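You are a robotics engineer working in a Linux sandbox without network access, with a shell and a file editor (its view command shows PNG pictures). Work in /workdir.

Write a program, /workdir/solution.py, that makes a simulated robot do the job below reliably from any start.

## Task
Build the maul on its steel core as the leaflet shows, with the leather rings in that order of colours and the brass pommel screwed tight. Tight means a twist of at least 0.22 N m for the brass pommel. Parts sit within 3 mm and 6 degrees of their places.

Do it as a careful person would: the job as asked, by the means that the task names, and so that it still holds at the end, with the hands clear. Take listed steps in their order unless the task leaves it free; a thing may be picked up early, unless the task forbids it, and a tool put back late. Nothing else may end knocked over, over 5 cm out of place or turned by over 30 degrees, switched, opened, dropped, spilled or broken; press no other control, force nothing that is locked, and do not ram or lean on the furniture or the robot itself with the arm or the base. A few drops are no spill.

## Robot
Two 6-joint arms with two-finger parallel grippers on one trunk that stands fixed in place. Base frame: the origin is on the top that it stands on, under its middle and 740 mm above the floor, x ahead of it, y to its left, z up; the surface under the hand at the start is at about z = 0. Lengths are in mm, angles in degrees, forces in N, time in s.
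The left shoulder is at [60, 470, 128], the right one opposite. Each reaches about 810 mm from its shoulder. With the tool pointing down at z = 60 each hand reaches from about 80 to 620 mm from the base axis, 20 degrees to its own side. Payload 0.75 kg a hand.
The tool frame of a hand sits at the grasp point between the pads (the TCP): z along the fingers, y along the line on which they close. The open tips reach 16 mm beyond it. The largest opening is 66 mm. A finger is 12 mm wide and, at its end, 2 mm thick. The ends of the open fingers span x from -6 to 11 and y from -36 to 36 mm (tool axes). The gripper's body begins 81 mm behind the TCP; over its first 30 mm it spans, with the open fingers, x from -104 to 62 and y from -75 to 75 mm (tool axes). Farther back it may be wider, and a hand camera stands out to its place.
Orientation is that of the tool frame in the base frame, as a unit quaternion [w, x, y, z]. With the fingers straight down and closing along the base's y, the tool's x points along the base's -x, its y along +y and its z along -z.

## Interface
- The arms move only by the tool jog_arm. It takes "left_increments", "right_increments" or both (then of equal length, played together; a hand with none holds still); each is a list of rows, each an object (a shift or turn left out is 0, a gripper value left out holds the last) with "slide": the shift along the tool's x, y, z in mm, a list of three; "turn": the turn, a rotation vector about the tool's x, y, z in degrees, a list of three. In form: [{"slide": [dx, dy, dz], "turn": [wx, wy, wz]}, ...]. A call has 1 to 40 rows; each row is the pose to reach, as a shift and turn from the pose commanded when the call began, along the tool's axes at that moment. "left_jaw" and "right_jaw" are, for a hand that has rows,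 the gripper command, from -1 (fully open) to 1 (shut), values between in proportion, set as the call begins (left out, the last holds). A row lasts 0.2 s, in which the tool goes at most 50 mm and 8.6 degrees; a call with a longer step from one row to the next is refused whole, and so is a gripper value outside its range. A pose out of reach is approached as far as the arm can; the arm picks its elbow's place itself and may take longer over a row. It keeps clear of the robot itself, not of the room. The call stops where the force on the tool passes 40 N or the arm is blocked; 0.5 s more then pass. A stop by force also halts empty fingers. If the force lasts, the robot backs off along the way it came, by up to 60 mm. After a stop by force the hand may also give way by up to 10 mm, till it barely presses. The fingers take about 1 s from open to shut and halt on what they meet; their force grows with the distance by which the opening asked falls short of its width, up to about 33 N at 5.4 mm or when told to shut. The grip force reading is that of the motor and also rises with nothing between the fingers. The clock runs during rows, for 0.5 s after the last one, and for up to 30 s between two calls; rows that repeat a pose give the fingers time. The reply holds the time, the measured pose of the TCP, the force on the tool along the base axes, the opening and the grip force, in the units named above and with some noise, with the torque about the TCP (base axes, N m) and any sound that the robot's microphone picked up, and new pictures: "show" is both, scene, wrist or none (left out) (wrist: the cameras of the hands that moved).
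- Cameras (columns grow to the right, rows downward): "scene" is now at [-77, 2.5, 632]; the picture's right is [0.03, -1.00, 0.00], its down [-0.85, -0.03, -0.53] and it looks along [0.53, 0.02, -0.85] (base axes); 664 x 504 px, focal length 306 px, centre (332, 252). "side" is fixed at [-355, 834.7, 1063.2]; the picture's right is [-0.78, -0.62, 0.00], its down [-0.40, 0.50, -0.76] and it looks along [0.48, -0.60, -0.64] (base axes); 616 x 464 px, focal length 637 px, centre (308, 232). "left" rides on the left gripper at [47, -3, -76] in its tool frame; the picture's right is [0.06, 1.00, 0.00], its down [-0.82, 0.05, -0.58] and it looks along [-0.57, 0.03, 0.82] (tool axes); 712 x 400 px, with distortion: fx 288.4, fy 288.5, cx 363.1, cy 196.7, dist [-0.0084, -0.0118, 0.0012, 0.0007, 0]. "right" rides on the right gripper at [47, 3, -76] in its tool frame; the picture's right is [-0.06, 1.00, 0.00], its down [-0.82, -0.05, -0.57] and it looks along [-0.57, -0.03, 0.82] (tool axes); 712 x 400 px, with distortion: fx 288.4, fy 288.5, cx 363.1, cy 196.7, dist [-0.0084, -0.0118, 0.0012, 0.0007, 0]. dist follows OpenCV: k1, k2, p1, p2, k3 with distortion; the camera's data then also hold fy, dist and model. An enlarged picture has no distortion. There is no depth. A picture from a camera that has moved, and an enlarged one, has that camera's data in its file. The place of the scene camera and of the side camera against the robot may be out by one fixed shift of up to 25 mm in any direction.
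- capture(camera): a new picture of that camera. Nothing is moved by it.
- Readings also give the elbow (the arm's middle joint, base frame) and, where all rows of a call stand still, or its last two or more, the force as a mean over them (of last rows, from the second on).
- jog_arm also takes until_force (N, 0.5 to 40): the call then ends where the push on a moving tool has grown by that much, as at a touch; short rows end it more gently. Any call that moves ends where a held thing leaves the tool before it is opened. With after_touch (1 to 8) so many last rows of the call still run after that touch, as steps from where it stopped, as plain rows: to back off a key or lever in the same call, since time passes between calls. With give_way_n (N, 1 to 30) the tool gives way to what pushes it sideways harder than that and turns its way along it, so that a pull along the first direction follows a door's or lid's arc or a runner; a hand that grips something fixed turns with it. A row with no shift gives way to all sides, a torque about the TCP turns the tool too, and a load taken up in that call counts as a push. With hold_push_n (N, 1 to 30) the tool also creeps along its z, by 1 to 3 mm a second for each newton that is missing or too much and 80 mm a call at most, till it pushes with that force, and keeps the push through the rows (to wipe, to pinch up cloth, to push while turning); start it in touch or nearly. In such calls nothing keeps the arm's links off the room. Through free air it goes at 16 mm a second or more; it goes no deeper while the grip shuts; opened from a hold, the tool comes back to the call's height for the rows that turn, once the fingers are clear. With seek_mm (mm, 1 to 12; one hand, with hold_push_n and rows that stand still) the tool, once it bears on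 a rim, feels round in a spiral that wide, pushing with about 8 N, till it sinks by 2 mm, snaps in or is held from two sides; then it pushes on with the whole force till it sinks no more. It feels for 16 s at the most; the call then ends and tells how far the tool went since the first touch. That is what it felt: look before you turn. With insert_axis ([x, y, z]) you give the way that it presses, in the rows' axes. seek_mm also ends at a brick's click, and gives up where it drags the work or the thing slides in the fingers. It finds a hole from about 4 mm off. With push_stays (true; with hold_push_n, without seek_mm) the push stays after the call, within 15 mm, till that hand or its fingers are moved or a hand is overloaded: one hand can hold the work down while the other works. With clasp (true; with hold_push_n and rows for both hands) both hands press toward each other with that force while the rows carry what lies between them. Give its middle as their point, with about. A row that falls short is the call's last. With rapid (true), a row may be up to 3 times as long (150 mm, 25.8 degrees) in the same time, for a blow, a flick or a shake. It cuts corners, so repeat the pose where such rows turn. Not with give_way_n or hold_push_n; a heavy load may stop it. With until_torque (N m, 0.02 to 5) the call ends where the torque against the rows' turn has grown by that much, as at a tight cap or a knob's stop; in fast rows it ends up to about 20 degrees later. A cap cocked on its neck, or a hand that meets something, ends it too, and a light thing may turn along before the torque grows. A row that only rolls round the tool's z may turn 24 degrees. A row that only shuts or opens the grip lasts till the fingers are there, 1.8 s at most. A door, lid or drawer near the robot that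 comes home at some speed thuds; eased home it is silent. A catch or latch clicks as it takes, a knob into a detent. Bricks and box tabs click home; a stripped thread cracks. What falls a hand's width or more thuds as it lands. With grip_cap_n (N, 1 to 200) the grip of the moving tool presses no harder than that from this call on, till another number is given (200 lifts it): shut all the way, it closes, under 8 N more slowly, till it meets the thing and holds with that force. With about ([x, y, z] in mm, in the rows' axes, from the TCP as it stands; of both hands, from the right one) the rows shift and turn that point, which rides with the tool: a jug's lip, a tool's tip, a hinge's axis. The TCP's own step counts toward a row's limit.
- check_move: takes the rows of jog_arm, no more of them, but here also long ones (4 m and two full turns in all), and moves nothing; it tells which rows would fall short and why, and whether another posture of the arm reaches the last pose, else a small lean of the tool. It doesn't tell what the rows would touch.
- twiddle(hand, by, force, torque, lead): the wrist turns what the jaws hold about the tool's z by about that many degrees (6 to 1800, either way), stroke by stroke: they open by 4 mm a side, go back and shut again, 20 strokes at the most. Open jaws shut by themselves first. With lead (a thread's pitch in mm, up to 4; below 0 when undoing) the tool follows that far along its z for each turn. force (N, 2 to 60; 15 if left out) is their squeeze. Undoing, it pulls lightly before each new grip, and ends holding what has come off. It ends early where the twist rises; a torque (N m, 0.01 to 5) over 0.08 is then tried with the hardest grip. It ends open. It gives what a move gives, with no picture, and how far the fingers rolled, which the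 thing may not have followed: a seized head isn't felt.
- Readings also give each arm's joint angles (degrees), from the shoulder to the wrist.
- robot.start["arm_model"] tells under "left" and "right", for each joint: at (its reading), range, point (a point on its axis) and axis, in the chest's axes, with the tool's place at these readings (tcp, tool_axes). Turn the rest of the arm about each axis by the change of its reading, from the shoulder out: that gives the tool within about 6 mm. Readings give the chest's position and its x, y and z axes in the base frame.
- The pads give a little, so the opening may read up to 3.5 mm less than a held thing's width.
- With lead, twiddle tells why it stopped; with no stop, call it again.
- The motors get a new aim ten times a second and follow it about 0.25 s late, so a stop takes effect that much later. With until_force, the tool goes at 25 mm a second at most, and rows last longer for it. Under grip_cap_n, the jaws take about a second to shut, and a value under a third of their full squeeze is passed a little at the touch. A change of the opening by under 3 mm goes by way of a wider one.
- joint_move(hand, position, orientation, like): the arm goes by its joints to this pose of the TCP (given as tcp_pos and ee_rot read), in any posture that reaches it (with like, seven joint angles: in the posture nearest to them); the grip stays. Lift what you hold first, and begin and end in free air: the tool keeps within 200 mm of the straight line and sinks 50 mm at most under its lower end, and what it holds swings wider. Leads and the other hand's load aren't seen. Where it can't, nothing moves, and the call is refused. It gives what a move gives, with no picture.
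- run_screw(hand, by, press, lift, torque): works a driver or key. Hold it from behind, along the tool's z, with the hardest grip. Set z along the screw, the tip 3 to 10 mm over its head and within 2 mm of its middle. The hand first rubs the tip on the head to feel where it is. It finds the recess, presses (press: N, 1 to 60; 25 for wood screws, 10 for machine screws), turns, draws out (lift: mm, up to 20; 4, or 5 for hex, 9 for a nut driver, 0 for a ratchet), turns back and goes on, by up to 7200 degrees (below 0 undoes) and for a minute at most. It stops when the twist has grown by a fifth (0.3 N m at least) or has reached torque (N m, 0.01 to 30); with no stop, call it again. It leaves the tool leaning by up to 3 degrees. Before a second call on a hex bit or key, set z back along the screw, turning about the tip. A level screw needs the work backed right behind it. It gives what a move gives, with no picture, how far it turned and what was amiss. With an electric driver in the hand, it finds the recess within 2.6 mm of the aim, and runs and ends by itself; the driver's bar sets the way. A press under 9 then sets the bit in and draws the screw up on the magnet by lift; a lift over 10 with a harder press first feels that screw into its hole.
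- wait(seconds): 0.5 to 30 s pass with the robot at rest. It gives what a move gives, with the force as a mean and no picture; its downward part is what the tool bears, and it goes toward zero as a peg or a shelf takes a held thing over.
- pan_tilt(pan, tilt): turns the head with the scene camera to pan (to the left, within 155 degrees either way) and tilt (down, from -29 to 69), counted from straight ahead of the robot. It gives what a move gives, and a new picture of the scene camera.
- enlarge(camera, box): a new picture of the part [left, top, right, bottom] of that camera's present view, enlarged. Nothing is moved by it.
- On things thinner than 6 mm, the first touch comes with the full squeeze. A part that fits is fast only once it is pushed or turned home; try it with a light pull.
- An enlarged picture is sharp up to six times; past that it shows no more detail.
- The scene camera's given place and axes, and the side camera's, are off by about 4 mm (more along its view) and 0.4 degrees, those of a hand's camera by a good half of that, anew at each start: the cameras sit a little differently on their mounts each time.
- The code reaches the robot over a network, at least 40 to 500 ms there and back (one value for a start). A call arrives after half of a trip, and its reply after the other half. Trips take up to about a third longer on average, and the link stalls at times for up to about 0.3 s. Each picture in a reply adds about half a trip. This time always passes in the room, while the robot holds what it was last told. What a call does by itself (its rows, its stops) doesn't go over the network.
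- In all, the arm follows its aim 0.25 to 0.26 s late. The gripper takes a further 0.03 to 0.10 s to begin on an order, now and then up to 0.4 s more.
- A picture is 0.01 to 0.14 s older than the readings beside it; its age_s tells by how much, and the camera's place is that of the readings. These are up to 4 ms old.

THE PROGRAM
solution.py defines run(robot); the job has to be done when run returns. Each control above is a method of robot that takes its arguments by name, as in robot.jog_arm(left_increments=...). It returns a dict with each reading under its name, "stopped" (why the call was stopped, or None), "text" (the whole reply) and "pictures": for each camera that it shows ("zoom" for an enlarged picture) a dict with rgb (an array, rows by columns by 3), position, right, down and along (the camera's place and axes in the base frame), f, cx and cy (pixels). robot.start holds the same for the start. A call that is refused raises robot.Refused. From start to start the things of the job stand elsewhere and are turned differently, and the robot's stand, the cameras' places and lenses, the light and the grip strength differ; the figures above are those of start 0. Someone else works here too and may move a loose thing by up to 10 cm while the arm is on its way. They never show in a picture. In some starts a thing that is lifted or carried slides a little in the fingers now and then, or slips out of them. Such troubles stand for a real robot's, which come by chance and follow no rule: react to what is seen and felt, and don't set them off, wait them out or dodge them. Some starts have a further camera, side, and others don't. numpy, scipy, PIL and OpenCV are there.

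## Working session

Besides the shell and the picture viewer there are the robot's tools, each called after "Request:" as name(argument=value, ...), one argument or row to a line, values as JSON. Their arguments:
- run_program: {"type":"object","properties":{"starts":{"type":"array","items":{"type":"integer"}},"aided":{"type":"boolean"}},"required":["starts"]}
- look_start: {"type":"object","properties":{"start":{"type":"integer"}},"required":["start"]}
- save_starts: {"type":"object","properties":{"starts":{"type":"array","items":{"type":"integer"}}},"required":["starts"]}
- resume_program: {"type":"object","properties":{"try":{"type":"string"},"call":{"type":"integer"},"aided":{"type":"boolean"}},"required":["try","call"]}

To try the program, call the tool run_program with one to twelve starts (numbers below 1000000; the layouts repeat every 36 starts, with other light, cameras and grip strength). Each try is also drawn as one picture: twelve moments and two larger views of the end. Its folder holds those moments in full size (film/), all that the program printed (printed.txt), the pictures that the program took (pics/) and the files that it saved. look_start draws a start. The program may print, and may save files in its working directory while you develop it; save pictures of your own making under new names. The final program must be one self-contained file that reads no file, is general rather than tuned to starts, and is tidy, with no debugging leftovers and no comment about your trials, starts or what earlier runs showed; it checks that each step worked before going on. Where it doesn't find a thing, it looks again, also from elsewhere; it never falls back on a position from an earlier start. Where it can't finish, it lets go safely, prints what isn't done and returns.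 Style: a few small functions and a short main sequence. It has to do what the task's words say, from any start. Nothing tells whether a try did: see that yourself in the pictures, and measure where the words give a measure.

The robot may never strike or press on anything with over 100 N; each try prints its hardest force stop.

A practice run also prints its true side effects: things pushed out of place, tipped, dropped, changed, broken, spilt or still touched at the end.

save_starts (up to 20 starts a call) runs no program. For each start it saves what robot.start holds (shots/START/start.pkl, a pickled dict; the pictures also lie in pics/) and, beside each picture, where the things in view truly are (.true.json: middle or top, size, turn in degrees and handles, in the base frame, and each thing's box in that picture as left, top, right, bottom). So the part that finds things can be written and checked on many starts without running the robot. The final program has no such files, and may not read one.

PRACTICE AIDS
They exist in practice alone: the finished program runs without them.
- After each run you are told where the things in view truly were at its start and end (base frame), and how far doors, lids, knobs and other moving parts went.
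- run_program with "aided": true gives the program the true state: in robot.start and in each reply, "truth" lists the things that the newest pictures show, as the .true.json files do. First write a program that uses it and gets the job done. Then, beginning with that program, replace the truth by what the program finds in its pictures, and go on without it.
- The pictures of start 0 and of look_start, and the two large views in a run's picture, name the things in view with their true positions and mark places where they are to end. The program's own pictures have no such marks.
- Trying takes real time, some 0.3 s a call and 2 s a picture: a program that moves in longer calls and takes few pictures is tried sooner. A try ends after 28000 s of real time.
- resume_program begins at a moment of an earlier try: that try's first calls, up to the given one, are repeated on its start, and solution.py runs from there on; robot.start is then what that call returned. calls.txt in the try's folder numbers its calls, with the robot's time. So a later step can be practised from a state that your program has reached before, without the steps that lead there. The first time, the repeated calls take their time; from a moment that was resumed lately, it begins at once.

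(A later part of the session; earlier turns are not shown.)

Request:
run_program(
  starts=[43,151,40,42,45,48,49,54,72,73,77,89],
  aided=true,
)

```text
start 43: the program ran to its end; ended at 1148 s after 533 calls; force stops 0; side effects: none; picture: runs/042_start43/film.png
truly, at the start (base frame, mm): maul head middle [170.0, 77.0, 40.0], turned -175.0 degrees; brass guard middle [435.0, -187.0, 14.0], turned -77.0 degrees; leather grip ring middle [430.0, -14.0, 16.0], turned -22.0 degrees; leather grip ring middle [259.0, 162.0, 21.0], turned 66.0 degrees; leather grip ring middle [219.0, -293.0, 21.0], turned 40.0 degrees; leather grip ring middle [236.0, 227.0, 21.0], turned 119.0 degrees; leather grip ring middle [368.0, -277.0, 21.0], turned 71.0 degrees; leather grip ring middle [279.0, -71.0, 21.0], turned -107.0 degrees; ferrule middle [408.0, 71.0, 17.0], turned 111.0 degrees; brass pommel middle [416.0, -94.0, 23.0], turned -84.0 degrees; maul core middle [310.0, 5.0, 122.0], turned -90.0 degrees; maul kit board middle [310.0, 5.0, 12.0], turned -90.0 degrees; leaflet middle [557.0, 293.0, 133.0], turned -91.0 degrees; polishing cloth middle [331.0, -499.0, 15.0], its own corners [[406.0, -494.0, 1.0], [331.0, -450.0, 8.0], [192.0, -444.0, 1.0], [358.0, -573.0, 1.0]], 32% lying open
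truly, at the end (base frame, mm): maul head middle [310.0, 5.0, 59.0], turned 136.0 degrees; brass guard middle [310.0, 5.0, 101.0], turned -40.0 degrees; leather grip ring middle [310.0, 5.0, 201.0], turned -2.0 degrees; leather grip ring middle [310.0, 5.0, 133.0], turned 60.0 degrees; leather grip ring middle [310.0, 5.0, 150.0], turned -160.0 degrees; leather grip ring middle [309.0, 5.0, 167.0], turned -101.0 degrees; leather grip ring middle [310.0, 5.0, 184.0], turned -114.0 degrees; leather grip ring middle [310.0, 5.0, 116.0], turned -134.0 degrees; ferrule middle [310.0, 5.0, 215.0], turned 97.0 degrees; brass pommel middle [310.0, 5.0, 231.0], turned -115.0 degrees; polishing cloth middle [304.0, 483.0, 15.0], its own corners [[346.0, 429.0, 1.0], [384.0, 554.0, 1.0], [378.0, 555.0, 1.0], [205.0, 511.0, 1.0]], 36% lying open; polishing cloth middle [331.0, -499.0, 15.0], its own corners [[406.0, -494.0, 1.0], [331.0, -450.0, 8.0], [192.0, -444.0, 1.0], [358.0, -573.0, 1.0]], 32% lying open; leaflet middle [557.0, 293.0, 133.0], turned -91.0 degrees; maul core middle [310.0, 5.0, 122.0], turned -92.0 degrees; maul kit board middle [310.0, 5.0, 12.0], turned -90.0 degrees
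The maul is built.

start 151: the program ran to its end; ended at 1144 s after 537 calls; force stops 0; side effects: none; picture: runs/042_start151/film.png
truly, at the start (base frame, mm): maul head middle [170.0, 77.0, 40.0], turned -175.0 degrees; brass guard middle [435.0, -187.0, 14.0], turned -77.0 degrees; leather grip ring middle [430.0, -14.0, 16.0], turned -22.0 degrees; leather grip ring middle [259.0, 162.0, 21.0], turned 66.0 degrees; leather grip ring middle [219.0, -293.0, 21.0], turned 40.0 degrees; leather grip ring middle [236.0, 227.0, 21.0], turned 119.0 degrees; leather grip ring middle [368.0, -277.0, 21.0], turned 71.0 degrees; leather grip ring middle [279.0, -71.0, 21.0], turned -107.0 degrees; ferrule middle [408.0, 71.0, 17.0], turned 111.0 degrees; brass pommel middle [416.0, -94.0, 23.0], turned -84.0 degrees; maul core middle [310.0, 5.0, 122.0], turned -90.0 degrees; maul kit board middle [310.0, 5.0, 12.0], turned -90.0 degrees; polishing cloth middle [331.0, -499.0, 15.0], its own corners [[405.0, -494.0, 1.0], [331.0, -450.0, 8.0], [192.0, -444.0, 1.0], [358.0, -573.0, 1.0]], 32% lying open; leaflet middle [557.0, 292.0, 133.0], turned -91.0 degrees
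truly, at the end (base frame, mm): maul head middle [310.0, 5.0, 59.0], turned 134.0 degrees; brass guard middle [310.0, 5.0, 101.0], turned -39.0 degrees; leather grip ring middle [310.0, 5.0, 116.0], turned 3.0 degrees; leather grip ring middle [310.0, 5.0, 133.0], turned 63.0 degrees; leather grip ring middle [310.0, 5.0, 150.0], turned -158.0 degrees; leather grip ring middle [310.0, 5.0, 167.0], turned -104.0 degrees; leather grip ring middle [310.0, 5.0, 184.0], turned -112.0 degrees; leather grip ring middle [310.0, 5.0, 201.0], turned -136.0 degrees; ferrule middle [310.0, 5.0, 215.0], turned 96.0 degrees; brass pommel middle [310.0, 5.0, 231.0], turned -114.0 degrees; polishing cloth middle [305.0, 483.0, 15.0], its own corners [[346.0, 429.0, 1.0], [384.0, 554.0, 1.0], [378.0, 555.0, 1.0], [206.0, 511.0, 1.0]], 36% lying open; polishing cloth middle [331.0, -499.0, 15.0], its own corners [[405.0, -494.0, 1.0], [331.0, -450.0, 8.0], [192.0, -444.0, 1.0], [358.0, -573.0, 1.0]], 32% lying open; leaflet middle [557.0, 292.0, 133.0], turned -91.0 degrees; maul core middle [310.0, 5.0, 122.0], turned -92.0 degrees; maul kit board middle [310.0, 5.0, 12.0], turned -90.0 degrees
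Setback: the brass pommel is not where it was.
The maul is built.

start 40: the program ran to its end; ended at 1018 s after 548 calls; force stops 0; side effects: none; picture: runs/042_start40/film.png
truly, at the start (base frame, mm): maul head middle [294.0, 285.0, 40.0], turned -163.0 degrees; brass guard middle [228.0, -125.0, 13.0], turned -74.0 degrees; leather grip ring middle [337.0, -218.0, 21.0], turned 144.0 degrees; leather grip ring middle [401.0, 18.0, 21.0], turned 131.0 degrees; leather grip ring middle [263.0, 71.0, 21.0], turned -20.0 degrees; leather grip ring middle [499.0, 207.0, 9.0], turned -165.0 degrees; leather grip ring middle [411.0, 104.0, 21.0], turned 18.0 degrees; leather grip ring middle [401.0, 248.0, 21.0], turned 70.0 degrees; ferrule middle [340.0, 76.0, 17.0], turned -127.0 degrees; brass pommel middle [295.0, -84.0, 23.0], turned -173.0 degrees; maul core middle [360.0, -45.0, 122.0], turned -90.0 degrees; maul kit board middle [360.0, -45.0, 12.0], turned -90.0 degrees; polishing cloth middle [355.0, 433.0, 15.0], its own corners [[396.0, 379.0, 1.0], [434.0, 504.0, 1.0], [428.0, 505.0, 1.0], [255.0, 462.0, 1.0]], 36% lying open; leaflet middle [639.0, 252.0, 133.0], turned -92.0 degrees
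truly, at the end (base frame, mm): maul head middle [359.0, -45.0, 59.0], turned 126.0 degrees; brass guard middle [360.0, -45.0, 101.0], turned 126.0 degrees; leather grip ring middle [360.0, -45.0, 116.0], turned 18.0 degrees; leather grip ring middle [360.0, -45.0, 133.0], turned 115.0 degrees; leather grip ring middle [360.0, -45.0, 150.0], turned -54.0 degrees; leather grip ring middle [360.0, -45.0, 167.0], turned 133.0 degrees; leather grip ring middle [360.0, -45.0, 184.0], turned 28.0 degrees; leather grip ring middle [360.0, -45.0, 201.0], turned 179.0 degrees; ferrule middle [360.0, -45.0, 215.0], turned -94.0 degrees; brass pommel middle [360.0, -45.0, 231.0], turned -179.0 degrees; polishing cloth middle [355.0, 433.0, 15.0], its own corners [[396.0, 379.0, 1.0], [434.0, 504.0, 1.0], [428.0, 505.0, 1.0], [255.0, 462.0, 1.0]], 36% lying open; polishing cloth middle [381.0, -549.0, 15.0], its own corners [[456.0, -544.0, 1.0], [381.0, -500.0, 8.0], [242.0, -494.0, 1.0], [408.0, -623.0, 1.0]], 32% lying open; maul core middle [360.0, -45.0, 122.0], turned -92.0 degrees; leaflet middle [639.0, 252.0, 133.0], turned -92.0 degrees; maul kit board middle [360.0, -45.0, 12.0], turned -90.0 degrees
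Setback: the head is not where it was.
The maul is built.

start 42: the program ran to its end; ended at 1047 s after 529 calls; force stops 0; side effects: none; picture: runs/042_start42/film.png
truly, at the start (base frame, mm): maul head middle [388.0, 138.0, 47.0], turned 125.0 degrees; brass guard middle [157.0, -208.0, 7.0], turned -151.0 degrees; leather grip ring middle [310.0, -130.0, 21.0], turned -143.0 degrees; leather grip ring middle [226.0, -43.0, 21.0], turned 154.0 degrees; leather grip ring middle [451.0, -135.0, 9.0], turned -25.0 degrees; leather grip ring middle [440.0, -37.0, 9.0], turned 95.0 degrees; leather grip ring middle [175.0, -127.0, 9.0], turned 131.0 degrees; leather grip ring middle [418.0, 30.0, 21.0], turned -37.0 degrees; ferrule middle [163.0, 231.0, 5.0], turned 172.0 degrees; brass pommel middle [376.0, -190.0, 23.0], turned 132.0 degrees; maul core middle [310.0, -45.0, 122.0], turned -90.0 degrees; maul kit board middle [310.0, -45.0, 12.0], turned -90.0 degrees; leaflet middle [578.0, 319.0, 133.0], turned -88.0 degrees; polishing cloth middle [305.0, 433.0, 15.0], its own corners [[346.0, 379.0, 1.0], [384.0, 504.0, 1.0], [378.0, 505.0, 1.0], [205.0, 461.0, 1.0]], 36% lying open
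truly, at the end (base frame, mm): maul head middle [310.0, -45.0, 59.0], turned -171.0 degrees; brass guard middle [310.0, -44.0, 101.0], turned 43.0 degrees; leather grip ring middle [311.0, -45.0, 116.0], turned -145.0 degrees; leather grip ring middle [310.0, -45.0, 133.0], turned 153.0 degrees; leather grip ring middle [311.0, -44.0, 150.0], turned -14.0 degrees; leather grip ring middle [311.0, -45.0, 167.0], turned 131.0 degrees; leather grip ring middle [311.0, -44.0, 184.0], turned 8.0 degrees; leather grip ring middle [311.0, -45.0, 201.0], turned -55.0 degrees; ferrule middle [311.0, -45.0, 215.0], turned 28.0 degrees; brass pommel middle [310.0, -45.0, 231.0], turned 119.0 degrees; polishing cloth middle [305.0, 433.0, 15.0], its own corners [[346.0, 379.0, 1.0], [384.0, 504.0, 1.0], [378.0, 505.0, 1.0], [205.0, 461.0, 1.0]], 36% lying open; polishing cloth middle [331.0, -549.0, 15.0], its own corners [[406.0, -544.0, 1.0], [331.0, -500.0, 8.0], [192.0, -494.0, 1.0], [358.0, -623.0, 1.0]], 32% lying open; maul core middle [310.0, -45.0, 122.0], turned -92.0 degrees; leaflet middle [578.0, 319.0, 133.0], turned -88.0 degrees; maul kit board middle [310.0, -45.0, 12.0], turned -90.0 degrees
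The maul is built.

start 45: the program ran to its end; ended at 1051 s after 536 calls; force stops 0; side effects: none; picture: runs/042_start45/film.png
truly, at the start (base frame, mm): maul head middle [164.0, 286.0, 35.0], turned -135.0 degrees; brass guard middle [298.0, -21.0, 19.0], turned 76.0 degrees; leather grip ring middle [313.0, -268.0, 16.0], turned 178.0 degrees; leather grip ring middle [431.0, 166.0, 15.0], turned -90.0 degrees; leather grip ring middle [361.0, -38.0, 21.0], turned 90.0 degrees; leather grip ring middle [381.0, -92.0, 21.0], turned -71.0 degrees; leather grip ring middle [167.0, -173.0, 9.0], turned 127.0 degrees; leather grip ring middle [317.0, 251.0, 21.0], turned 28.0 degrees; ferrule middle [201.0, 202.0, 17.0], turned -99.0 degrees; brass pommel middle [175.0, 125.0, 11.0], turned -61.0 degrees; maul core middle [310.0, 55.0, 122.0], turned -90.0 degrees; maul kit board middle [310.0, 55.0, 12.0], turned -90.0 degrees; leaflet middle [568.0, 324.0, 133.0], turned -94.0 degrees
truly, at the end (base frame, mm): maul head middle [310.0, 55.0, 59.0], turned 85.0 degrees; brass guard middle [310.0, 55.0, 101.0], turned 97.0 degrees; leather grip ring middle [310.0, 54.0, 116.0], turned 42.0 degrees; leather grip ring middle [310.0, 54.0, 133.0], turned -138.0 degrees; leather grip ring middle [310.0, 54.0, 150.0], turned 120.0 degrees; leather grip ring middle [310.0, 54.0, 167.0], turned -31.0 degrees; leather grip ring middle [310.0, 54.0, 184.0], turned 134.0 degrees; leather grip ring middle [310.0, 54.0, 201.0], turned -142.0 degrees; ferrule middle [310.0, 54.0, 215.0], turned 107.0 degrees; brass pommel middle [310.0, 55.0, 231.0], turned -148.0 degrees; polishing cloth middle [305.0, 533.0, 15.0], its own corners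 [[346.0, 479.0, 1.0], [384.0, 604.0, 1.0], [378.0, 605.0, 1.0], [206.0, 561.0, 1.0]], 36% lying open; polishing cloth middle [331.0, -449.0, 15.0], its own corners [[405.0, -444.0, 1.0], [331.0, -400.0, 8.0], [192.0, -394.0, 1.0], [358.0, -523.0, 1.0]], 32% lying open; leaflet middle [568.0, 324.0, 133.0], turned -94.0 degrees; maul core middle [310.0, 55.0, 122.0], turned -92.0 degrees; maul kit board middle [310.0, 55.0, 12.0], turned -90.0 degrees
The maul is built.

start 48: the program ran to its end; ended at 987 s after 543 calls; force stops 0; side effects: none; picture: runs/042_start48/film.png
truly, at the start (base frame, mm): maul head middle [131.0, 169.0, 26.0], turned 98.0 degrees; brass guard middle [186.0, -187.0, 14.0], turned 18.0 degrees; leather grip ring middle [332.0, -233.0, 21.0], turned 80.0 degrees; leather grip ring middle [340.0, 124.0, 21.0], turned -20.0 degrees; leather grip ring middle [447.0, -74.0, 9.0], turned 60.0 degrees; leather grip ring middle [361.0, 381.0, 9.0], turned 87.0 degrees; leather grip ring middle [241.0, -97.0, 21.0], turned -153.0 degrees; leather grip ring middle [347.0, 279.0, 21.0], turned -112.0 degrees; ferrule middle [366.0, 211.0, 17.0], turned 135.0 degrees; brass pommel middle [318.0, -116.0, 23.0], turned 88.0 degrees; maul core middle [310.0, 55.0, 122.0], turned -90.0 degrees; maul kit board middle [310.0, 55.0, 12.0], turned -90.0 degrees; leaflet middle [584.0, 317.0, 133.0], turned -92.0 degrees; polishing cloth middle [331.0, -449.0, 15.0], its own corners [[405.0, -444.0, 1.0], [331.0, -400.0, 8.0], [192.0, -394.0, 1.0], [358.0, -523.0, 1.0]], 32% lying open
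truly, at the end (base frame, mm): maul head middle [311.0, 55.0, 59.0], turned 146.0 degrees; brass guard middle [310.0, 55.0, 101.0], turned -142.0 degrees; leather grip ring middle [310.0, 55.0, 116.0], turned -110.0 degrees; leather grip ring middle [310.0, 55.0, 133.0], turned -24.0 degrees; leather grip ring middle [310.0, 55.0, 150.0], turned 100.0 degrees; leather grip ring middle [310.0, 55.0, 167.0], turned -85.0 degrees; leather grip ring middle [310.0, 55.0, 184.0], turned -132.0 degrees; leather grip ring middle [310.0, 55.0, 201.0], turned 66.0 degrees; ferrule middle [310.0, 55.0, 215.0], turned 116.0 degrees; brass pommel middle [310.0, 55.0, 231.0], turned 56.0 degrees; polishing cloth middle [305.0, 533.0, 15.0], its own corners [[346.0, 479.0, 1.0], [384.0, 604.0, 1.0], [378.0, 605.0, 1.0], [206.0, 561.0, 1.0]], 36% lying open; polishing cloth middle [331.0, -449.0, 15.0], its own corners [[405.0, -444.0, 1.0], [331.0, -400.0, 8.0], [192.0, -394.0, 1.0], [358.0, -523.0, 1.0]], 32% lying open; maul core middle [310.0, 55.0, 122.0], turned -92.0 degrees; leaflet middle [584.0, 317.0, 133.0], turned -92.0 degrees; maul kit board middle [310.0, 55.0, 12.0], turned -90.0 degrees
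The maul is built.

start 49: the program ran to its end; ended at 1097 s after 556 calls; force stops 0; side effects: none; picture: runs/042_start49/film.png
truly, at the start (base frame, mm): maul head middle [216.0, 226.0, 35.0], turned -87.0 degrees; brass guard middle [368.0, -281.0, 19.0], turned -70.0 degrees; leather grip ring middle [239.0, -252.0, 15.0], turned 13.0 degrees; leather grip ring middle [392.0, -142.0, 21.0], turned -62.0 degrees; leather grip ring middle [300.0, -242.0, 21.0], turned -168.0 degrees; leather grip ring middle [480.0, -5.0, 16.0], turned -162.0 degrees; leather grip ring middle [292.0, -67.0, 21.0], turned 38.0 degrees; leather grip ring middle [367.0, 224.0, 21.0], turned 17.0 degrees; ferrule middle [175.0, -57.0, 5.0], turned 155.0 degrees; brass pommel middle [495.0, -157.0, 11.0], turned -13.0 degrees; maul core middle [360.0, 5.0, 122.0], turned -90.0 degrees; maul kit board middle [360.0, 5.0, 12.0], turned -90.0 degrees; polishing cloth middle [381.0, -499.0, 15.0], its own corners [[456.0, -494.0, 1.0], [381.0, -450.0, 8.0], [242.0, -444.0, 1.0], [408.0, -573.0, 1.0]], 32% lying open
truly, at the end (base frame, mm): maul head middle [360.0, 5.0, 59.0], turned 68.0 degrees; brass guard middle [360.0, 5.0, 101.0], turned 97.0 degrees; leather grip ring middle [360.0, 5.0, 116.0], turned -124.0 degrees; leather grip ring middle [360.0, 5.0, 133.0], turned -75.0 degrees; leather grip ring middle [360.0, 5.0, 150.0], turned -3.0 degrees; leather grip ring middle [360.0, 5.0, 167.0], turned -137.0 degrees; leather grip ring middle [360.0, 5.0, 184.0], turned 12.0 degrees; leather grip ring middle [360.0, 5.0, 201.0], turned -163.0 degrees; ferrule middle [360.0, 5.0, 215.0], turned -142.0 degrees; brass pommel middle [360.0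, 5.0, 231.0], turned 1.0 degrees; polishing cloth middle [354.0, 483.0, 15.0], its own corners [[396.0, 429.0, 1.0], [434.0, 554.0, 1.0], [428.0, 555.0, 1.0], [255.0, 512.0, 1.0]], 36% lying open; polishing cloth middle [381.0, -499.0, 15.0], its own corners [[456.0, -494.0, 1.0], [381.0, -450.0, 8.0], [242.0, -444.0, 1.0], [408.0, -573.0, 1.0]], 32% lying open; leaflet middle [589.0, 379.0, 133.0], turned -89.0 degrees; maul core middle [360.0, 5.0, 122.0], turned -92.0 degrees; maul kit board middle [360.0, 5.0, 12.0], turned -90.0 degrees
Setback: the ferrule has shifted in the fingers.
Setback: the ferrule slipped out of the fingers.
The maul is built.

start 54: the program ran to its end; ended at 962 s after 535 calls; force stops 0; side effects: none; picture: runs/042_start54/film.png
truly, at the start (base frame, mm): maul head middle [452.0, 17.0, 35.0], turned -21.0 degrees; brass guard middle [165.0, -196.0, 7.0], turned 135.0 degrees; leather grip ring middle [397.0, 165.0, 21.0], turned -95.0 degrees; leather grip ring middle [217.0, 121.0, 21.0], turned -51.0 degrees; leather grip ring middle [413.0, -194.0, 21.0], turned 51.0 degrees; leather grip ring middle [162.0, 160.0, 9.0], turned 3.0 degrees; leather grip ring middle [233.0, -280.0, 9.0], turned -22.0 degrees; leather grip ring middle [162.0, 44.0, 9.0], turned 135.0 degrees; ferrule middle [278.0, -51.0, 17.0], turned 0.0 degrees; brass pommel middle [434.0, -86.0, 17.0], turned 74.0 degrees; maul core middle [310.0, 55.0, 122.0], turned -90.0 degrees; maul kit board middle [310.0, 55.0, 12.0], turned -90.0 degrees; polishing cloth middle [331.0, -449.0, 15.0], its own corners [[406.0, -444.0, 1.0], [331.0, -400.0, 8.0], [192.0, -394.0, 1.0], [358.0, -523.0, 1.0]], 32% lying open; leaflet middle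 [558.0, 424.0, 133.0], turned -87.0 degrees
truly, at the end (base frame, mm): maul head middle [310.0, 55.0, 59.0], turned -33.0 degrees; brass guard middle [310.0, 55.0, 101.0], turned -7.0 degrees; leather grip ring middle [310.0, 55.0, 116.0], turned -115.0 degrees; leather grip ring middle [310.0, 55.0, 133.0], turned -45.0 degrees; leather grip ring middle [310.0, 55.0, 150.0], turned -38.0 degrees; leather grip ring middle [310.0, 55.0, 167.0], turned -9.0 degrees; leather grip ring middle [310.0, 55.0, 184.0], turned 148.0 degrees; leather grip ring middle [310.0, 55.0, 201.0], turned 159.0 degrees; ferrule middle [310.0, 55.0, 215.0], turned -62.0 degrees; brass pommel middle [310.0, 55.0, 231.0], turned 76.0 degrees; polishing cloth middle [304.0, 533.0, 15.0], its own corners [[346.0, 479.0, 1.0], [384.0, 604.0, 1.0], [378.0, 605.0, 1.0], [205.0, 561.0, 1.0]], 36% lying open; polishing cloth middle [331.0, -449.0, 15.0], its own corners [[406.0, -444.0, 1.0], [331.0, -400.0, 8.0], [192.0, -394.0, 1.0], [358.0, -523.0, 1.0]], 32% lying open; leaflet middle [558.0, 424.0, 133.0], turned -87.0 degrees; maul core middle [310.0, 55.0, 122.0], turned -92.0 degrees; maul kit board middle [310.0, 55.0, 12.0], turned -90.0 degrees
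The maul is built.

start 72: the program ran to its end; ended at 1043 s after 580 calls; force stops 0; side effects: none; picture: runs/042_start72/film.png
truly, at the start (base frame, mm): maul head middle [140.0, -102.0, 26.0], turned -91.0 degrees; brass guard middle [321.0, -203.0, 19.0], turned 94.0 degrees; leather grip ring middle [157.0, -168.0, 9.0], turned -74.0 degrees; leather grip ring middle [333.0, 219.0, 21.0], turned -163.0 degrees; leather grip ring middle [435.0, -7.0, 14.0], turned 119.0 degrees; leather grip ring middle [226.0, 1.0, 21.0], turned -54.0 degrees; leather grip ring middle [351.0, -363.0, 9.0], turned 60.0 degrees; leather grip ring middle [201.0, 94.0, 21.0], turned -66.0 degrees; ferrule middle [459.0, -161.0, 5.0], turned -111.0 degrees; brass pommel middle [187.0, -248.0, 18.0], turned -77.0 degrees; polishing cloth middle [305.0, 433.0, 15.0], its own corners [[346.0, 379.0, 1.0], [384.0, 504.0, 1.0], [378.0, 505.0, 1.0], [205.0, 461.0, 1.0]], 36% lying open; leaflet middle [578.0, 307.0, 133.0], turned -86.0 degrees; maul core middle [310.0, -45.0, 122.0], turned -90.0 degrees; polishing cloth middle [331.0, -549.0, 15.0], its own corners [[406.0, -544.0, 1.0], [331.0, -500.0, 8.0], [192.0, -494.0, 1.0], [358.0, -623.0, 1.0]], 32% lying open; maul kit board middle [310.0, -45.0, 12.0], turned -90.0 degrees
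truly, at the end (base frame, mm): maul head middle [310.0, -44.0, 59.0], turned 42.0 degrees; brass guard middle [310.0, -45.0, 101.0], turned -97.0 degrees; leather grip ring middle [310.0, -45.0, 116.0], turned -61.0 degrees; leather grip ring middle [310.0, -44.0, 133.0], turned -38.0 degrees; leather grip ring middle [310.0, -44.0, 150.0], turned 130.0 degrees; leather grip ring middle [310.0, -44.0, 167.0], turned -32.0 degrees; leather grip ring middle [310.0, -44.0, 184.0], turned -161.0 degrees; leather grip ring middle [310.0, -44.0, 201.0], turned -91.0 degrees; ferrule middle [310.0, -44.0, 215.0], turned -92.0 degrees; brass pommel middle [310.0, -45.0, 231.0], turned 133.0 degrees; polishing cloth middle [305.0, 433.0, 15.0], its own corners [[346.0, 379.0, 1.0], [384.0, 504.0, 1.0], [378.0, 505.0, 1.0], [205.0, 461.0, 1.0]], 36% lying open; polishing cloth middle [331.0, -549.0, 15.0], its own corners [[406.0, -544.0, 1.0], [331.0, -500.0, 8.0], [192.0, -494.0, 1.0], [358.0, -623.0, 1.0]], 32% lying open; leaflet middle [578.0, 307.0, 133.0], turned -86.0 degrees; maul core middle [310.0, -45.0, 122.0], turned -92.0 degrees; maul kit board middle [310.0, -45.0, 12.0], turned -90.0 degrees
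The maul is built.

start 73: the program ran to its end; ended at 1063 s after 550 calls; force stops 0; side effects: none; picture: runs/042_start73/film.png
truly, at the start (base frame, mm): maul head middle [401.0, -159.0, 47.0], turned 165.0 degrees; brass guard middle [223.0, -285.0, 19.0], turned -56.0 degrees; leather grip ring middle [191.0, 123.0, 16.0], turned -131.0 degrees; leather grip ring middle [289.0, 17.0, 21.0], turned -158.0 degrees; leather grip ring middle [282.0, -133.0, 21.0], turned -52.0 degrees; leather grip ring middle [183.0, -115.0, 9.0], turned 26.0 degrees; leather grip ring middle [352.0, -331.0, 21.0], turned 91.0 degrees; leather grip ring middle [407.0, 12.0, 21.0], turned -69.0 degrees; ferrule middle [185.0, 276.0, 5.0], turned -51.0 degrees; brass pommel middle [318.0, -226.0, 23.0], turned 16.0 degrees; maul core middle [310.0, -45.0, 122.0], turned -90.0 degrees; maul kit board middle [310.0, -45.0, 12.0], turned -90.0 degrees; leaflet middle [569.0, 325.0, 133.0], turned -94.0 degrees; polishing cloth middle [305.0, 433.0, 15.0], its own corners [[346.0, 379.0, 1.0], [384.0, 504.0, 1.0], [378.0, 505.0, 1.0], [205.0, 461.0, 1.0]], 36% lying open; polishing cloth middle [331.0, -549.0, 15.0], its own corners [[406.0, -544.0, 1.0], [331.0, -500.0, 8.0], [192.0, -494.0, 1.0], [358.0, -623.0, 1.0]], 32% lying open
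truly, at the end (base frame, mm): maul head middle [309.0, -45.0, 59.0], turned 161.0 degrees; brass guard middle [310.0, -45.0, 101.0], turned 97.0 degrees; leather grip ring middle [310.0, -45.0, 116.0], turned -53.0 degrees; leather grip ring middle [310.0, -45.0, 133.0], turned -178.0 degrees; leather grip ring middle [310.0, -45.0, 150.0], turned -51.0 degrees; leather grip ring middle [310.0, -45.0, 167.0], turned 81.0 degrees; leather grip ring middle [310.0, -45.0, 184.0], turned -32.0 degrees; leather grip ring middle [309.0, -45.0, 201.0], turned -71.0 degrees; ferrule middle [309.0, -45.0, 215.0], turned 147.0 degrees; brass pommel middle [310.0, -45.0, 231.0], turned -167.0 degrees; polishing cloth middle [305.0, 433.0, 15.0], its own corners [[346.0, 379.0, 1.0], [384.0, 504.0, 1.0], [378.0, 505.0, 1.0], [205.0, 461.0, 1.0]], 36% lying open; polishing cloth middle [331.0, -549.0, 15.0], its own corners [[406.0, -544.0, 1.0], [331.0, -500.0, 8.0], [192.0, -494.0, 1.0], [358.0, -623.0, 1.0]], 32% lying open; leaflet middle [569.0, 325.0, 133.0], turned -94.0 degrees; maul core middle [310.0, -45.0, 122.0], turned -92.0 degrees; maul kit board middle [310.0, -45.0, 12.0], turned -90.0 degrees
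The maul is built.

start 77: the program ran to its end; ended at 1062 s after 590 calls; force stops 0; side effects: none; picture: runs/042_start77/film.png
truly, at the start (base frame, mm): maul head middle [192.0, 41.0, 27.0], turned -97.0 degrees; brass guard middle [245.0, -336.0, 17.0], turned -58.0 degrees; leather grip ring middle [407.0, 31.0, 21.0], turned 24.0 degrees; leather grip ring middle [223.0, -186.0, 9.0], turned 53.0 degrees; leather grip ring middle [422.0, -151.0, 21.0], turned 178.0 degrees; leather grip ring middle [291.0, -140.0, 21.0], turned -167.0 degrees; leather grip ring middle [480.0, -249.0, 16.0], turned -140.0 degrees; leather grip ring middle [434.0, -90.0, 21.0], turned 46.0 degrees; ferrule middle [429.0, 261.0, 14.0], turned 31.0 degrees; brass pommel middle [366.0, -206.0, 23.0], turned -90.0 degrees; maul core middle [360.0, -45.0, 122.0], turned -90.0 degrees; maul kit board middle [360.0, -45.0, 12.0], turned -90.0 degrees; leaflet middle [595.0, 190.0, 133.0], turned -93.0 degrees; polishing cloth middle [355.0, 433.0, 15.0], its own corners [[396.0, 379.0, 1.0], [434.0, 504.0, 1.0], [428.0, 505.0, 1.0], [255.0, 462.0, 1.0]], 36% lying open
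truly, at the end (base frame, mm): maul head middle [360.0, -44.0, 59.0], turned 136.0 degrees; brass guard middle [360.0, -44.0, 101.0], turned 160.0 degrees; leather grip ring middle [360.0, -44.0, 116.0], turned 80.0 degrees; leather grip ring middle [360.0, -45.0, 133.0], turned -95.0 degrees; leather grip ring middle [360.0, -45.0, 150.0], turned -167.0 degrees; leather grip ring middle [360.0, -45.0, 167.0], turned -167.0 degrees; leather grip ring middle [360.0, -45.0, 184.0], turned -100.0 degrees; leather grip ring middle [361.0, -45.0, 201.0], turned 26.0 degrees; ferrule middle [360.0, -45.0, 215.0], turned -138.0 degrees; brass pommel middle [360.0, -45.0, 231.0], turned -109.0 degrees; polishing cloth middle [355.0, 433.0, 15.0], its own corners [[396.0, 379.0, 1.0], [434.0, 504.0, 1.0], [428.0, 505.0, 1.0], [255.0, 462.0, 1.0]], 36% lying open; leaflet middle [595.0, 190.0, 133.0], turned -93.0 degrees; polishing cloth middle [381.0, -549.0, 15.0], its own corners [[456.0, -544.0, 1.0], [381.0, -500.0, 8.0], [242.0, -494.0, 1.0], [408.0, -623.0, 1.0]], 32% lying open; maul core middle [360.0, -45.0, 122.0], turned -92.0 degrees; maul kit board middle [360.0, -45.0, 12.0], turned -90.0 degrees
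Setback: the leather ring is not where it was.
The maul is built.

start 89: the program ran to its end; ended at 1045 s after 597 calls; force stops 0; side effects: none; picture: runs/042_start89/film.png
truly, at the start (base frame, mm): maul head middle [469.0, 340.0, 40.0], turned 161.0 degrees; brass guard middle [189.0, -4.0, 15.0], turned 121.0 degrees; leather grip ring middle [432.0, -186.0, 15.0], turned -63.0 degrees; leather grip ring middle [393.0, 79.0, 21.0], turned -145.0 degrees; leather grip ring middle [211.0, -147.0, 21.0], turned 175.0 degrees; leather grip ring middle [309.0, 364.0, 16.0], turned 173.0 degrees; leather grip ring middle [292.0, 132.0, 21.0], turned 10.0 degrees; leather grip ring middle [182.0, 148.0, 9.0], turned 86.0 degrees; ferrule middle [218.0, 359.0, 15.0], turned 84.0 degrees; brass pommel middle [325.0, -34.0, 23.0], turned -179.0 degrees; maul core middle [310.0, 55.0, 122.0], turned -90.0 degrees; maul kit board middle [310.0, 55.0, 12.0], turned -90.0 degrees; leaflet middle [588.0, 383.0, 133.0], turned -88.0 degrees; polishing cloth middle [304.0, 533.0, 15.0], its own corners [[346.0, 479.0, 1.0], [384.0, 604.0, 1.0], [378.0, 605.0, 1.0], [205.0, 561.0, 1.0]], 36% lying open
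truly, at the end (base frame, mm): maul head middle [311.0, 55.0, 59.0], turned 77.0 degrees; brass guard middle [310.0, 55.0, 101.0], turned -156.0 degrees; leather grip ring middle [310.0, 55.0, 201.0], turned -18.0 degrees; leather grip ring middle [310.0, 55.0, 133.0], turned -118.0 degrees; leather grip ring middle [310.0, 55.0, 150.0], turned -172.0 degrees; leather grip ring middle [310.0, 55.0, 167.0], turned 35.0 degrees; leather grip ring middle [310.0, 56.0, 184.0], turned 81.0 degrees; leather grip ring middle [310.0, 55.0, 116.0], turned -160.0 degrees; ferrule middle [310.0, 56.0, 215.0], turned -85.0 degrees; brass pommel middle [310.0, 55.0, 231.0], turned 119.0 degrees; polishing cloth middle [304.0, 533.0, 15.0], its own corners [[346.0, 479.0, 1.0], [384.0, 604.0, 1.0], [378.0, 605.0, 1.0], [205.0, 561.0, 1.0]], 36% lying open; polishing cloth middle [331.0, -449.0, 15.0], its own corners [[406.0, -444.0, 1.0], [331.0, -400.0, 8.0], [192.0, -394.0, 1.0], [358.0, -523.0, 1.0]], 32% lying open; maul core middle [310.0, 55.0, 122.0], turned -92.0 degrees; leaflet middle [588.0, 383.0, 133.0], turned -88.0 degrees; maul kit board middle [310.0, 55.0, 12.0], turned -90.0 degrees
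The maul is built.
```

```bash
cd /workdir && cat dev/tw.py && python3 dev/tw.py runs/042_start* | cut -c1-250
```

```text
import sys,re,glob
for d in sys.argv[1:]:
    L=open(d+'/log.txt').read().splitlines(); out=[]; row=''; ff=0
    for l in L:
        if m:=re.search(r'STOP stopped in row (\d+)',l): row=m[1]
        if m:=re.search(r'grip \w+ 0 ([\d.]+) ([\d.]+)',l): ff=m[2]
        if m:=re.search(r"stroke (\d+) (\S+) .*pommel', ([-\d.]+), (\d+)",l):
            out.append(f"{m[1]}:{'S'+row if m[2]=='inf' else m[2][:4]}@{float(m[3]):.0f}"+(f't{m[4]}' if m[4]!='0' else ''))
        elif m:=re.search(r"stroke (\d+) (\S+)",l): out.append(f"{m[1]}:{'S'+row if m[2]=='inf' else m[2][:4]}")
        if m:=re.search(r'sight_pommel \S+ -> (\S+)',l): out.append(f'g{m[1]}')
        if 'POST' in l or 'SETBACK in screw' in l: out.append('|')
    print(d,'F',ff,' '.join(out[:48]))
runs/042_start151 F 25.0 g11.2 g7.8 g7.0 g6.8 g7.0 g4.6 g2.7 g0.2 36:0.32@-131 36:0.3@-166 36:0.28@161 36:0.3@127 36:0.28@93 g-0.2 36:0.26@63 36:0.27@29 36:0.29@-6 36:0.29@-41 36:0.3@-76 g-0.5 36:0.59@-110 20:0.65@-113 20:0.59@-113 g-0.7 | 16:0.58@-1
runs/042_start40 F 32.7 g7.3 g7.3 g7.2 g7.7 g4.7 g2.7 g0.3 36:0.2@154 36:0.26@118 36:0.21@83 36:0.2@46 36:0.28@11 g-0.8 36:0.23@-26 36:0.22@-61 36:0.3@-97 36:0.25@-133 36:0.52@-168 g-0.9 20:0.71@-178 20:0.67@-179 g-1.2 | 16:0.57@-179 16:0.41@-179
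runs/042_start42 F 21.3 g7.6 g7.0 g6.7 g7.1 g4.8 g2.7 g0.1 36:0.31@80 36:0.33@44 36:0.35@8 36:0.28@-28 36:0.24@-64 g-0.4 36:0.31@-100 36:0.3@-136 36:0.33@-173 36:0.46@152 36:S8@126 g-1.3 20:0.71@124 20:S7@123 g-1.4 | 16:0.76@120 16:0.76@119
runs/042_start43 F 22.1 g7.6 g7.2 g6.9 g6.9 g5.0 g2.7 g0.3 36:0.27@-124 36:0.28@-158 36:0.3@168 36:0.29@134 36:0.31@100 g-0.3 36:0.3@65 36:0.27@30 36:0.3@-5 36:0.26@-40 36:0.35@-75 g-1.0 36:0.5@-110 20:0.58@-114 20:0.54@-115 g-0.8 | 16:0.34@-115 16:0
runs/042_start45 F 33.3 g10.4 g7.5 g7.4 g7.0 g7.0 g4.9 g2.9 g0.4 36:0.26@165 36:0.22@130 36:0.23@95 36:0.23@65 36:0.24@30 g-0.4 36:0.25@-6 36:0.28@-41 36:0.29@-76 36:0.29@-112 36:S10@-141 g-0.9 20:S8@-144 20:0.66@-148 g-0.7 | 16:0.72@-148 16:0.64@-14
runs/042_start48 F 32.7 g7.6 g7.3 g7.6 g7.0 g4.9 g3.2 g0.7 36:0.29@11 36:0.29@-25 36:0.28@-60 36:0.27@-96 36:0.26@-132 g-0.1 36:0.26@-168 36:0.32@157 36:0.27@121 36:0.47@86 36:0.63@68 g-0.2 20:S3@67 20:S3@64 g-0.1 | 16:0.32@63 16:0.53@56
runs/042_start49 F 33.1 g7.6 g7.3 g7.4 g7.3 g5.2 g3.1 g0.6 36:0.33@-38 36:0.31@-73 36:0.29@-109 36:0.31@-144 36:0.34@180 g-0.3 36:0.33@144 36:0.32@108 36:0.33@72 36:0.48@36 36:0.9@2 g-0.6 20:S8@2 20:S8@1 g-0.6 | 16:0.89@1 16:0.95@1
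runs/042_start54 F 32.9 g7.7 g7.5 g7.6 g7.6 g5.2 g3.0 g0.4 36:0.22@39 36:0.25@3 36:0.28@-33 36:0.22@-69 36:0.2@-106 g-0.4 36:0.22@-143 36:0.23@176 36:0.28@140 36:0.34@105 36:S6@87 g-0.4 20:S3@85 20:S3@84 g-0.3 | 16:0.74@77 16:0.83@76
runs/042_start72 F 22.6 g6.9 g7.2 g6.7 g7.5 g4.7 g2.6 g0.3 36:0.28@107 36:0.36@73 36:0.27@40 36:0.31@4 36:0.32@-31 g-0.5 36:0.33@-67 36:0.3@-102 36:0.3@-138 36:0.37@-174 36:0.59@151 g-0.7 20:0.61@149 20:0.38@148 36:S5@137 20:S3@135 20:S3@134 g-0.7 | 
runs/042_start73 F 29.4 g7.5 g7.3 g7.1 g7.3 g4.8 g2.8 g0.3 36:0.25@-158 36:0.25@167 36:0.23@132 36:0.25@97 36:0.27@62 g-0.0 36:0.31@28 36:0.25@-7 36:0.23@-42 36:0.26@-76 36:0.31@-111 g-0.6 36:S10@-138 20:0.35@-141 36:S5@-149 20:S4@-155 20:S3@-155 g-0
runs/042_start77 F 31.0 g10.3 g10.2 g7.4 g7.1 g7.2 g7.3 g5.0 g2.9 g0.1 36:0.23@-158 36:0.26@167 36:0.18@132 36:0.17@97 36:0.24@67 g-0.6 36:0.27@32 36:0.2@-4 36:0.24@-39 36:0.4@-75 36:S7@-94 g-1.1 20:0.77@-108 20:0.8@-109 g-1.0 | 16:0.7@-109 16:0.78@-
runs/042_start89 F 21.4 g7.0 g6.9 g6.9 g7.1 g5.2 g3.3 g0.4 36:0.24@112 36:0.3@77 36:0.24@41 36:0.28@6 36:0.27@-30 g-0.2 36:0.28@-65 36:0.27@-100 36:0.3@-136 36:0.34@-171 36:0.41@154 g-0.3 36:0.59@139 20:0.47@138 20:0.39@138 36:0.5@121 20:S3@121 g-0.8
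```

```bash
cd /workdir && for d in runs/042_start*; do echo == $d; grep -E "STOP|TEXT|PIN|OFF|SETB|REFU|enter F|END" $d/log.txt | grep -v "torque" | cut -c1-200; done
```

```text
== runs/042_start151
  68  156.2    TEXT heard: thud
 332  678.0   SETBACK in pick the brass pommel is not where it was
 537 1144.2   travel OFF right [-3.4 -3.7  9.3] 1.9
 537 1144.2 END real 2886 cpu 101
== runs/042_start40
  45   99.4   SETBACK in pick the head is not where it was
 324  566.3   travel OFF right [ 1.1 -6.6  4.7] 2.0
 548 1018.3 END real 2652 cpu 104
== runs/042_start42
  54  118.1   travel OFF left [ 0.7 -4.6 -9.4] 1.4
 529 1046.9 END real 2537 cpu 100
== runs/042_start43
 533 1147.5 END real 2783 cpu 97
== runs/042_start45
 536 1051.0   travel OFF right [-5.5 -4.3  8.7] 0.5
 536 1051.0 END real 2693 cpu 97
== runs/042_start48
 543  987.4 END real 2374 cpu 100
== runs/042_start49
 140  288.6   travel OFF left [2.5 6.2 1.1] 2.1
 174  346.9   travel OFF left [3.4 5.4 4.2] 2.2
 319  607.6   SETBACK in check_load the ferrule has shifted in the fingers
 319  607.6   SETBACK in pick the ferrule has shifted in the fingers
 320  609.4    STOP stopped in row 1 (left hand): the held thing left the tool; the commanded pose is now the measured one ['left']
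 320  609.4   SETBACK in settle the ferrule slipped out of the fingers
 320  609.4   SETBACK in stand_back the ferrule slipped out of the fingers
 556 1096.8 END real 2626 cpu 103
== runs/042_start54
 535  962.0 END real 2481 cpu 101
== runs/042_start72
  58  113.9   travel OFF left [-14.1  -0.6   4.4] 2.7
 144  258.6   travel OFF left [ -1.1  -5.7 -11.2] 1.2
 580 1042.7 END real 2864 cpu 109
== runs/042_start73
 550 1063.2 END real 2767 cpu 102
== runs/042_start77
 114  215.1   SETBACK in pick the leather ring is not where it was
 400  676.2   enter False (0, 0) [-3.  -0.9 -1. ] [-13.1 -14.1  -7.9]
 590 1062.3   travel OFF left [-5.   4.3  8.2] 0.8
 590 1062.3 END real 2746 cpu 107
== runs/042_start89
  54  105.1   travel OFF right [ 7.8 -5.7  3.7] 1.5
 597 1044.5   travel OFF right [-2.1 -4.2 10.7] 1.9
 597 1044.5 END real 2708 cpu 114
```

```bash
cd /workdir && awk '$1>=44 && $1<=75' runs/042_start151/log.txt | cut -c1-220; echo; awk '$1>=44 && $1<=75' runs/042_start43/log.txt | grep -E "=====|settle|grip|enter|thread" | cut -c1-220; echo; awk '$1>=308 && $1<=345' runs/042_start49/log.txt | cut -c1-220
```

```text
  45  112.6   settle right True [ 0.4 -0.1  0.4] 1.0
  46  112.6      d050 sight_part<pick right head 0.75 exp [169.3  78.7  40.2] off [-0.4  0.6  0.5] 1.1 true [170.  77.  40.] tilt 15 core tilt 0 0.2s
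  46  112.6   learn_sag right [ 76.  25.  89.  14.  37. -53.] [-0.7 -0.4 -0.5  3.9  0.2  1.3]
  49  118.1   settle right True [ 0.  -0.4 -0.6] 0.4
  50  120.2   grip right 0 53.0 24.7
  52  122.0      d051 sight_part<check_load right head 0.79 exp [167.8  66.1  73.3] off [-0.6  0.   1.6] 0.3 true [168.  65.  75.] tilt 15 core tilt 0 0.3s
  52  122.0   check_load [33.   0.8 46.4] [-33.3  -0.3 -46.6]
  52  122.0   pick ok
  56  130.8   settle right True [-0.2 -0.4 -0.5] 0.7
  58  133.7      d052 find_tip<sight_over_core left tip 0.76 exp [309.6   7.  231. ] off [-1.8 -8.7  1.4] 0.1  core tilt 0 0.8s
  58  133.7      d053 sight_over_core<g left head 0.63 exp [310.2   6.9 293.2] off [-3.3 -6.1  2.8] 0.1 true [307.   0. 296.] tilt 0 core tilt 0 0.6s
  60  141.0      d054 find_tip<sight_over_core left tip 0.74 exp [309.6   7.  231. ] off [ 12.3 -10.6   2.1] 0.1  core tilt 0 0.5s
  60  141.0      d055 sight_over_core<g left head 0.72 exp [310.6   6.3 294.6] off [ 0.1 -8.5  3.4] 0.8 true [308.  -1. 298.] tilt 0 core tilt 0 0.4s
  60  141.0   sight_over_core [36.7  1.5 42. ] [-32.5  -0.7 -47.2] now [307.    0.8 296.3]
  63  146.8   settle right True [-0.3 -0.1  0.8] 0.4
  64  148.7   enter True (0, 0) [ -0.1  -0.2 -16.1] [ 9.4 15.4  6.5]
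  67  154.9   settle right True [ 0.1  0.6 -4.5] 0.1
  68  156.2    TEXT heard: thud
  68  156.2   grip right 66 66.0 0.0
  68  156.2   thread [  4.1   4.4 132.4] [ 0.3 -0.4  3.7]
  71  165.8   stand_back ok
  72  165.8      d056 shows_stacked<<genexpr> scene head 0.61 exp [309.6   7.   59. ] off [-0.2 -0.2  1.8] 0.1 true [310.   5.  59.] tilt 0 core tilt 0 0.3s
  72  165.8   check_stack True 1 core tilt 0
  73  165.8   survey head 96 [309.6   7.  231. ] 9 {1: ([436, -184, 14], 20, 2.0), 2: ([430, -11, 16], 33, 1.4), 3: ([258, 164, 20], 0, 2.2), 4: ([221, -292, 20], 0, 2.1), 5: ([234, 229, 20], 0, 2.2), 6: ([370, -275, 20]
  73  165.8   next_part ok
  73  165.8   plan_grasp ===== 1 brass guard right [ 36.  22. 102.   2.  39.  17.] lean 35
  75  171.2      d057 sight_part<pick right brass guard 0.84 exp [ 436.2 -184.4   14.1] off [ 2.2  2.7 -0.4] 0.5 true [ 435. -187.   14.] tilt 20 core tilt 0 0.2s
  75  171.2   learn_sag right [ 36.  16. 101.   2.  46.  17.] [-1.   0.2 -0.8  4.1  0.4  2.3]

  44  111.9   settle right True [0.6 4.8 1.1] 1.0
  50  120.7   settle right True [-0.5 -1.3  0.3] 0.1
  51  122.6   grip right 0 52.8 22.4
  56  131.7   settle right True [-1.1 -1.3 -0.7] 0.8
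  64  149.6   settle right True [-0.1  0.6  0.3] 0.2
  65  151.6   enter True (0, 0) [  1.4  -0.4 -15.1] [11.5 20.2  7.1]
  68  157.8   settle right True [ 0.1  0.1 -4.9] 0.2
  69  159.2   grip right 66 66.0 0.1
  69  159.2   thread [  2.4   5.9 130.7] [2.5 2.9 6.1]
  74  168.8   plan_grasp ===== 1 brass guard right [ 36.  22. 102.   2.  39.  17.] lean 35

 308  593.8      d113 sight_part<pick left ferrule 0.79 exp [174.7 -56.6   5. ] off [ 2.5  2.3 -0.7] 0.5 true [175. -57.   5.] tilt 0 core tilt 0 0.2s
 308  593.8   learn_sag left [-72.  22.  99. -31.  31.  52.] [-0.2  0.7 -0.6 -0.4  0.6 -1.2]
 310  597.1   settle left True [ 2.3 -4.4 -0.6] 0.8
 311  597.1      d114 sight_part<pick left ferrule 0.80 exp [174.7 -56.6   5. ] off [ 0.3  0.1 -0.2] 0.6 true [175. -57.   5.] tilt 0 core tilt 0 0.2s
 311  597.1   learn_sag left [-72.  25. 100. -34.  29.  55.] [-0.2  0.8 -0.8 -0.3  0.8 -1.3]
 316  604.6   settle left True [-0.1  2.2 -0.9] 0.4
 317  606.0   grip left 0 31.8 33.6
 319  607.6      d115 sight_part<check_load left ferrule 0.13 exp [176.5 -44.8  47.2] off [  4.4  -2.6 -12.6] 4.6 true [179. -69.   5.] tilt 1 core tilt 0 0.2s
 319  607.6      d116 sight_part<check_load left ferrule 0.17 exp [176.5 -44.8  47.2] off [  6.4  -5.4 -14. ] 13.6 true [179. -69.   5.] tilt 1 core tilt 0 0.2s
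 319  607.6   SETBACK in check_load the ferrule has shifted in the fingers
 319  607.6   SETBACK in pick the ferrule has shifted in the fingers
 320  609.4    STOP stopped in row 1 (left hand): the held thing left the tool; the commanded pose is now the measured one ['left']
 320  609.4   SETBACK in settle the ferrule slipped out of the fingers
 320  609.4   SETBACK in stand_back the ferrule slipped out of the fingers
 321  613.5   stand_back ok
 322  613.5      d117 shows_stacked<<genexpr> scene ferrule 0.55 exp [359.4   5.7 215. ] off [ 16.3  -0.9 -23.8] 0.2 true [179. -69.   5.] tilt 0 core tilt 0 0.2s
 323  613.5      d118 shows_stacked<<genexpr> left ferrule 0.41 exp [359.4   5.7 215. ] off [  3.1 -18.2 -15.1] 0.1 true [179. -69.   5.] tilt 0 core tilt 0 0.1s
 324  613.5      d119 shows_stacked<<genexpr> right ferrule 0.44 exp [359.4   5.7 215. ] off [  2.7  17.2 -16.1] 0.6 true [179. -69.   5.] tilt 0 core tilt 0 0.1s
 324  613.5   check_stack False 8 core tilt 0
 326  613.5   survey head 96 [359.4   5.7 231. ] 2 {8: ([178, -69, 5], 0, 1.7), 9: ([494, -156, 11], 0, 1.5)}
 326  613.5   next_part ok
 326  613.5   plan_grasp ===== 8 ferrule left [-67.  37.  82. -41.  51.  87.] lean 35
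 328  621.8      d120 sight_part<pick left ferrule 0.69 exp [178.2 -68.8   5. ] off [ 0.  -0.7 -0.3] 1.7 true [179. -69.   5.] tilt 0 core tilt 0 0.3s
 328  621.8   learn_sag left [-66.  32.  82. -38.  56.  84.] [-0.2  0.7 -0.6  0.   0.9 -1.4]
 330  625.0   settle left True [ 1.  -1.6 -1. ] 0.8
 331  625.0      d121 sight_part<pick left ferrule 0.80 exp [178.2 -68.8   5. ] off [0.2 0.3 0.1] 0.8 true [179. -69.   5.] tilt 0 core tilt 0 0.2s
 331  625.0   learn_sag left [-66.  35.  82. -39.  54.  85.] [-0.3  0.7 -0.8  0.3  0.9 -1.6]
 336  632.4   settle left True [-0.1 -0.2  0.8] 0.1
 337  633.7   grip left 0 33.2 33.2
 339  635.3      d122 sight_part<check_load left ferrule 0.78 exp [185.  -57.5  38.1] off [ 1.4 -0.  -0. ] 0.5 true [186. -57.  39.] tilt 1 core tilt 0 0.2s
 339  635.3   check_load [11.1  1.2 15.3] [-32.5  -0.4 -47.2]
 339  635.3   pick ok
 342  643.0   settle left True [-0.1 -1.5 -2.1] 0.8
 344  645.9      d123 find_tip<sight_over_core right tip 0.69 exp [359.4   5.7 231. ] off [-0.9  2.3  0.5] 1.8  core tilt 0 0.4s
 344  645.9      d124 sight_over_core<g right ferrule 0.67 exp [358.8   7.  264. ] off [ 0.  -2.4 -1.5] 0.8 true [359.   5. 263.] tilt 1 core tilt 0 0.2s
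```

```bash
cd /workdir && grep -l "heard" runs/03[4-9]_*/log.txt runs/04*/log.txt | while read f; do echo $f; grep heard $f; done; grep -h " thread " runs/042_*/log.txt | awk '{print $1, $4,$5,$6,$7}' | head -130 | column -c 200
```

```text
runs/042_start151/log.txt
  68  156.2    TEXT heard: thudbash: column: command not found
```

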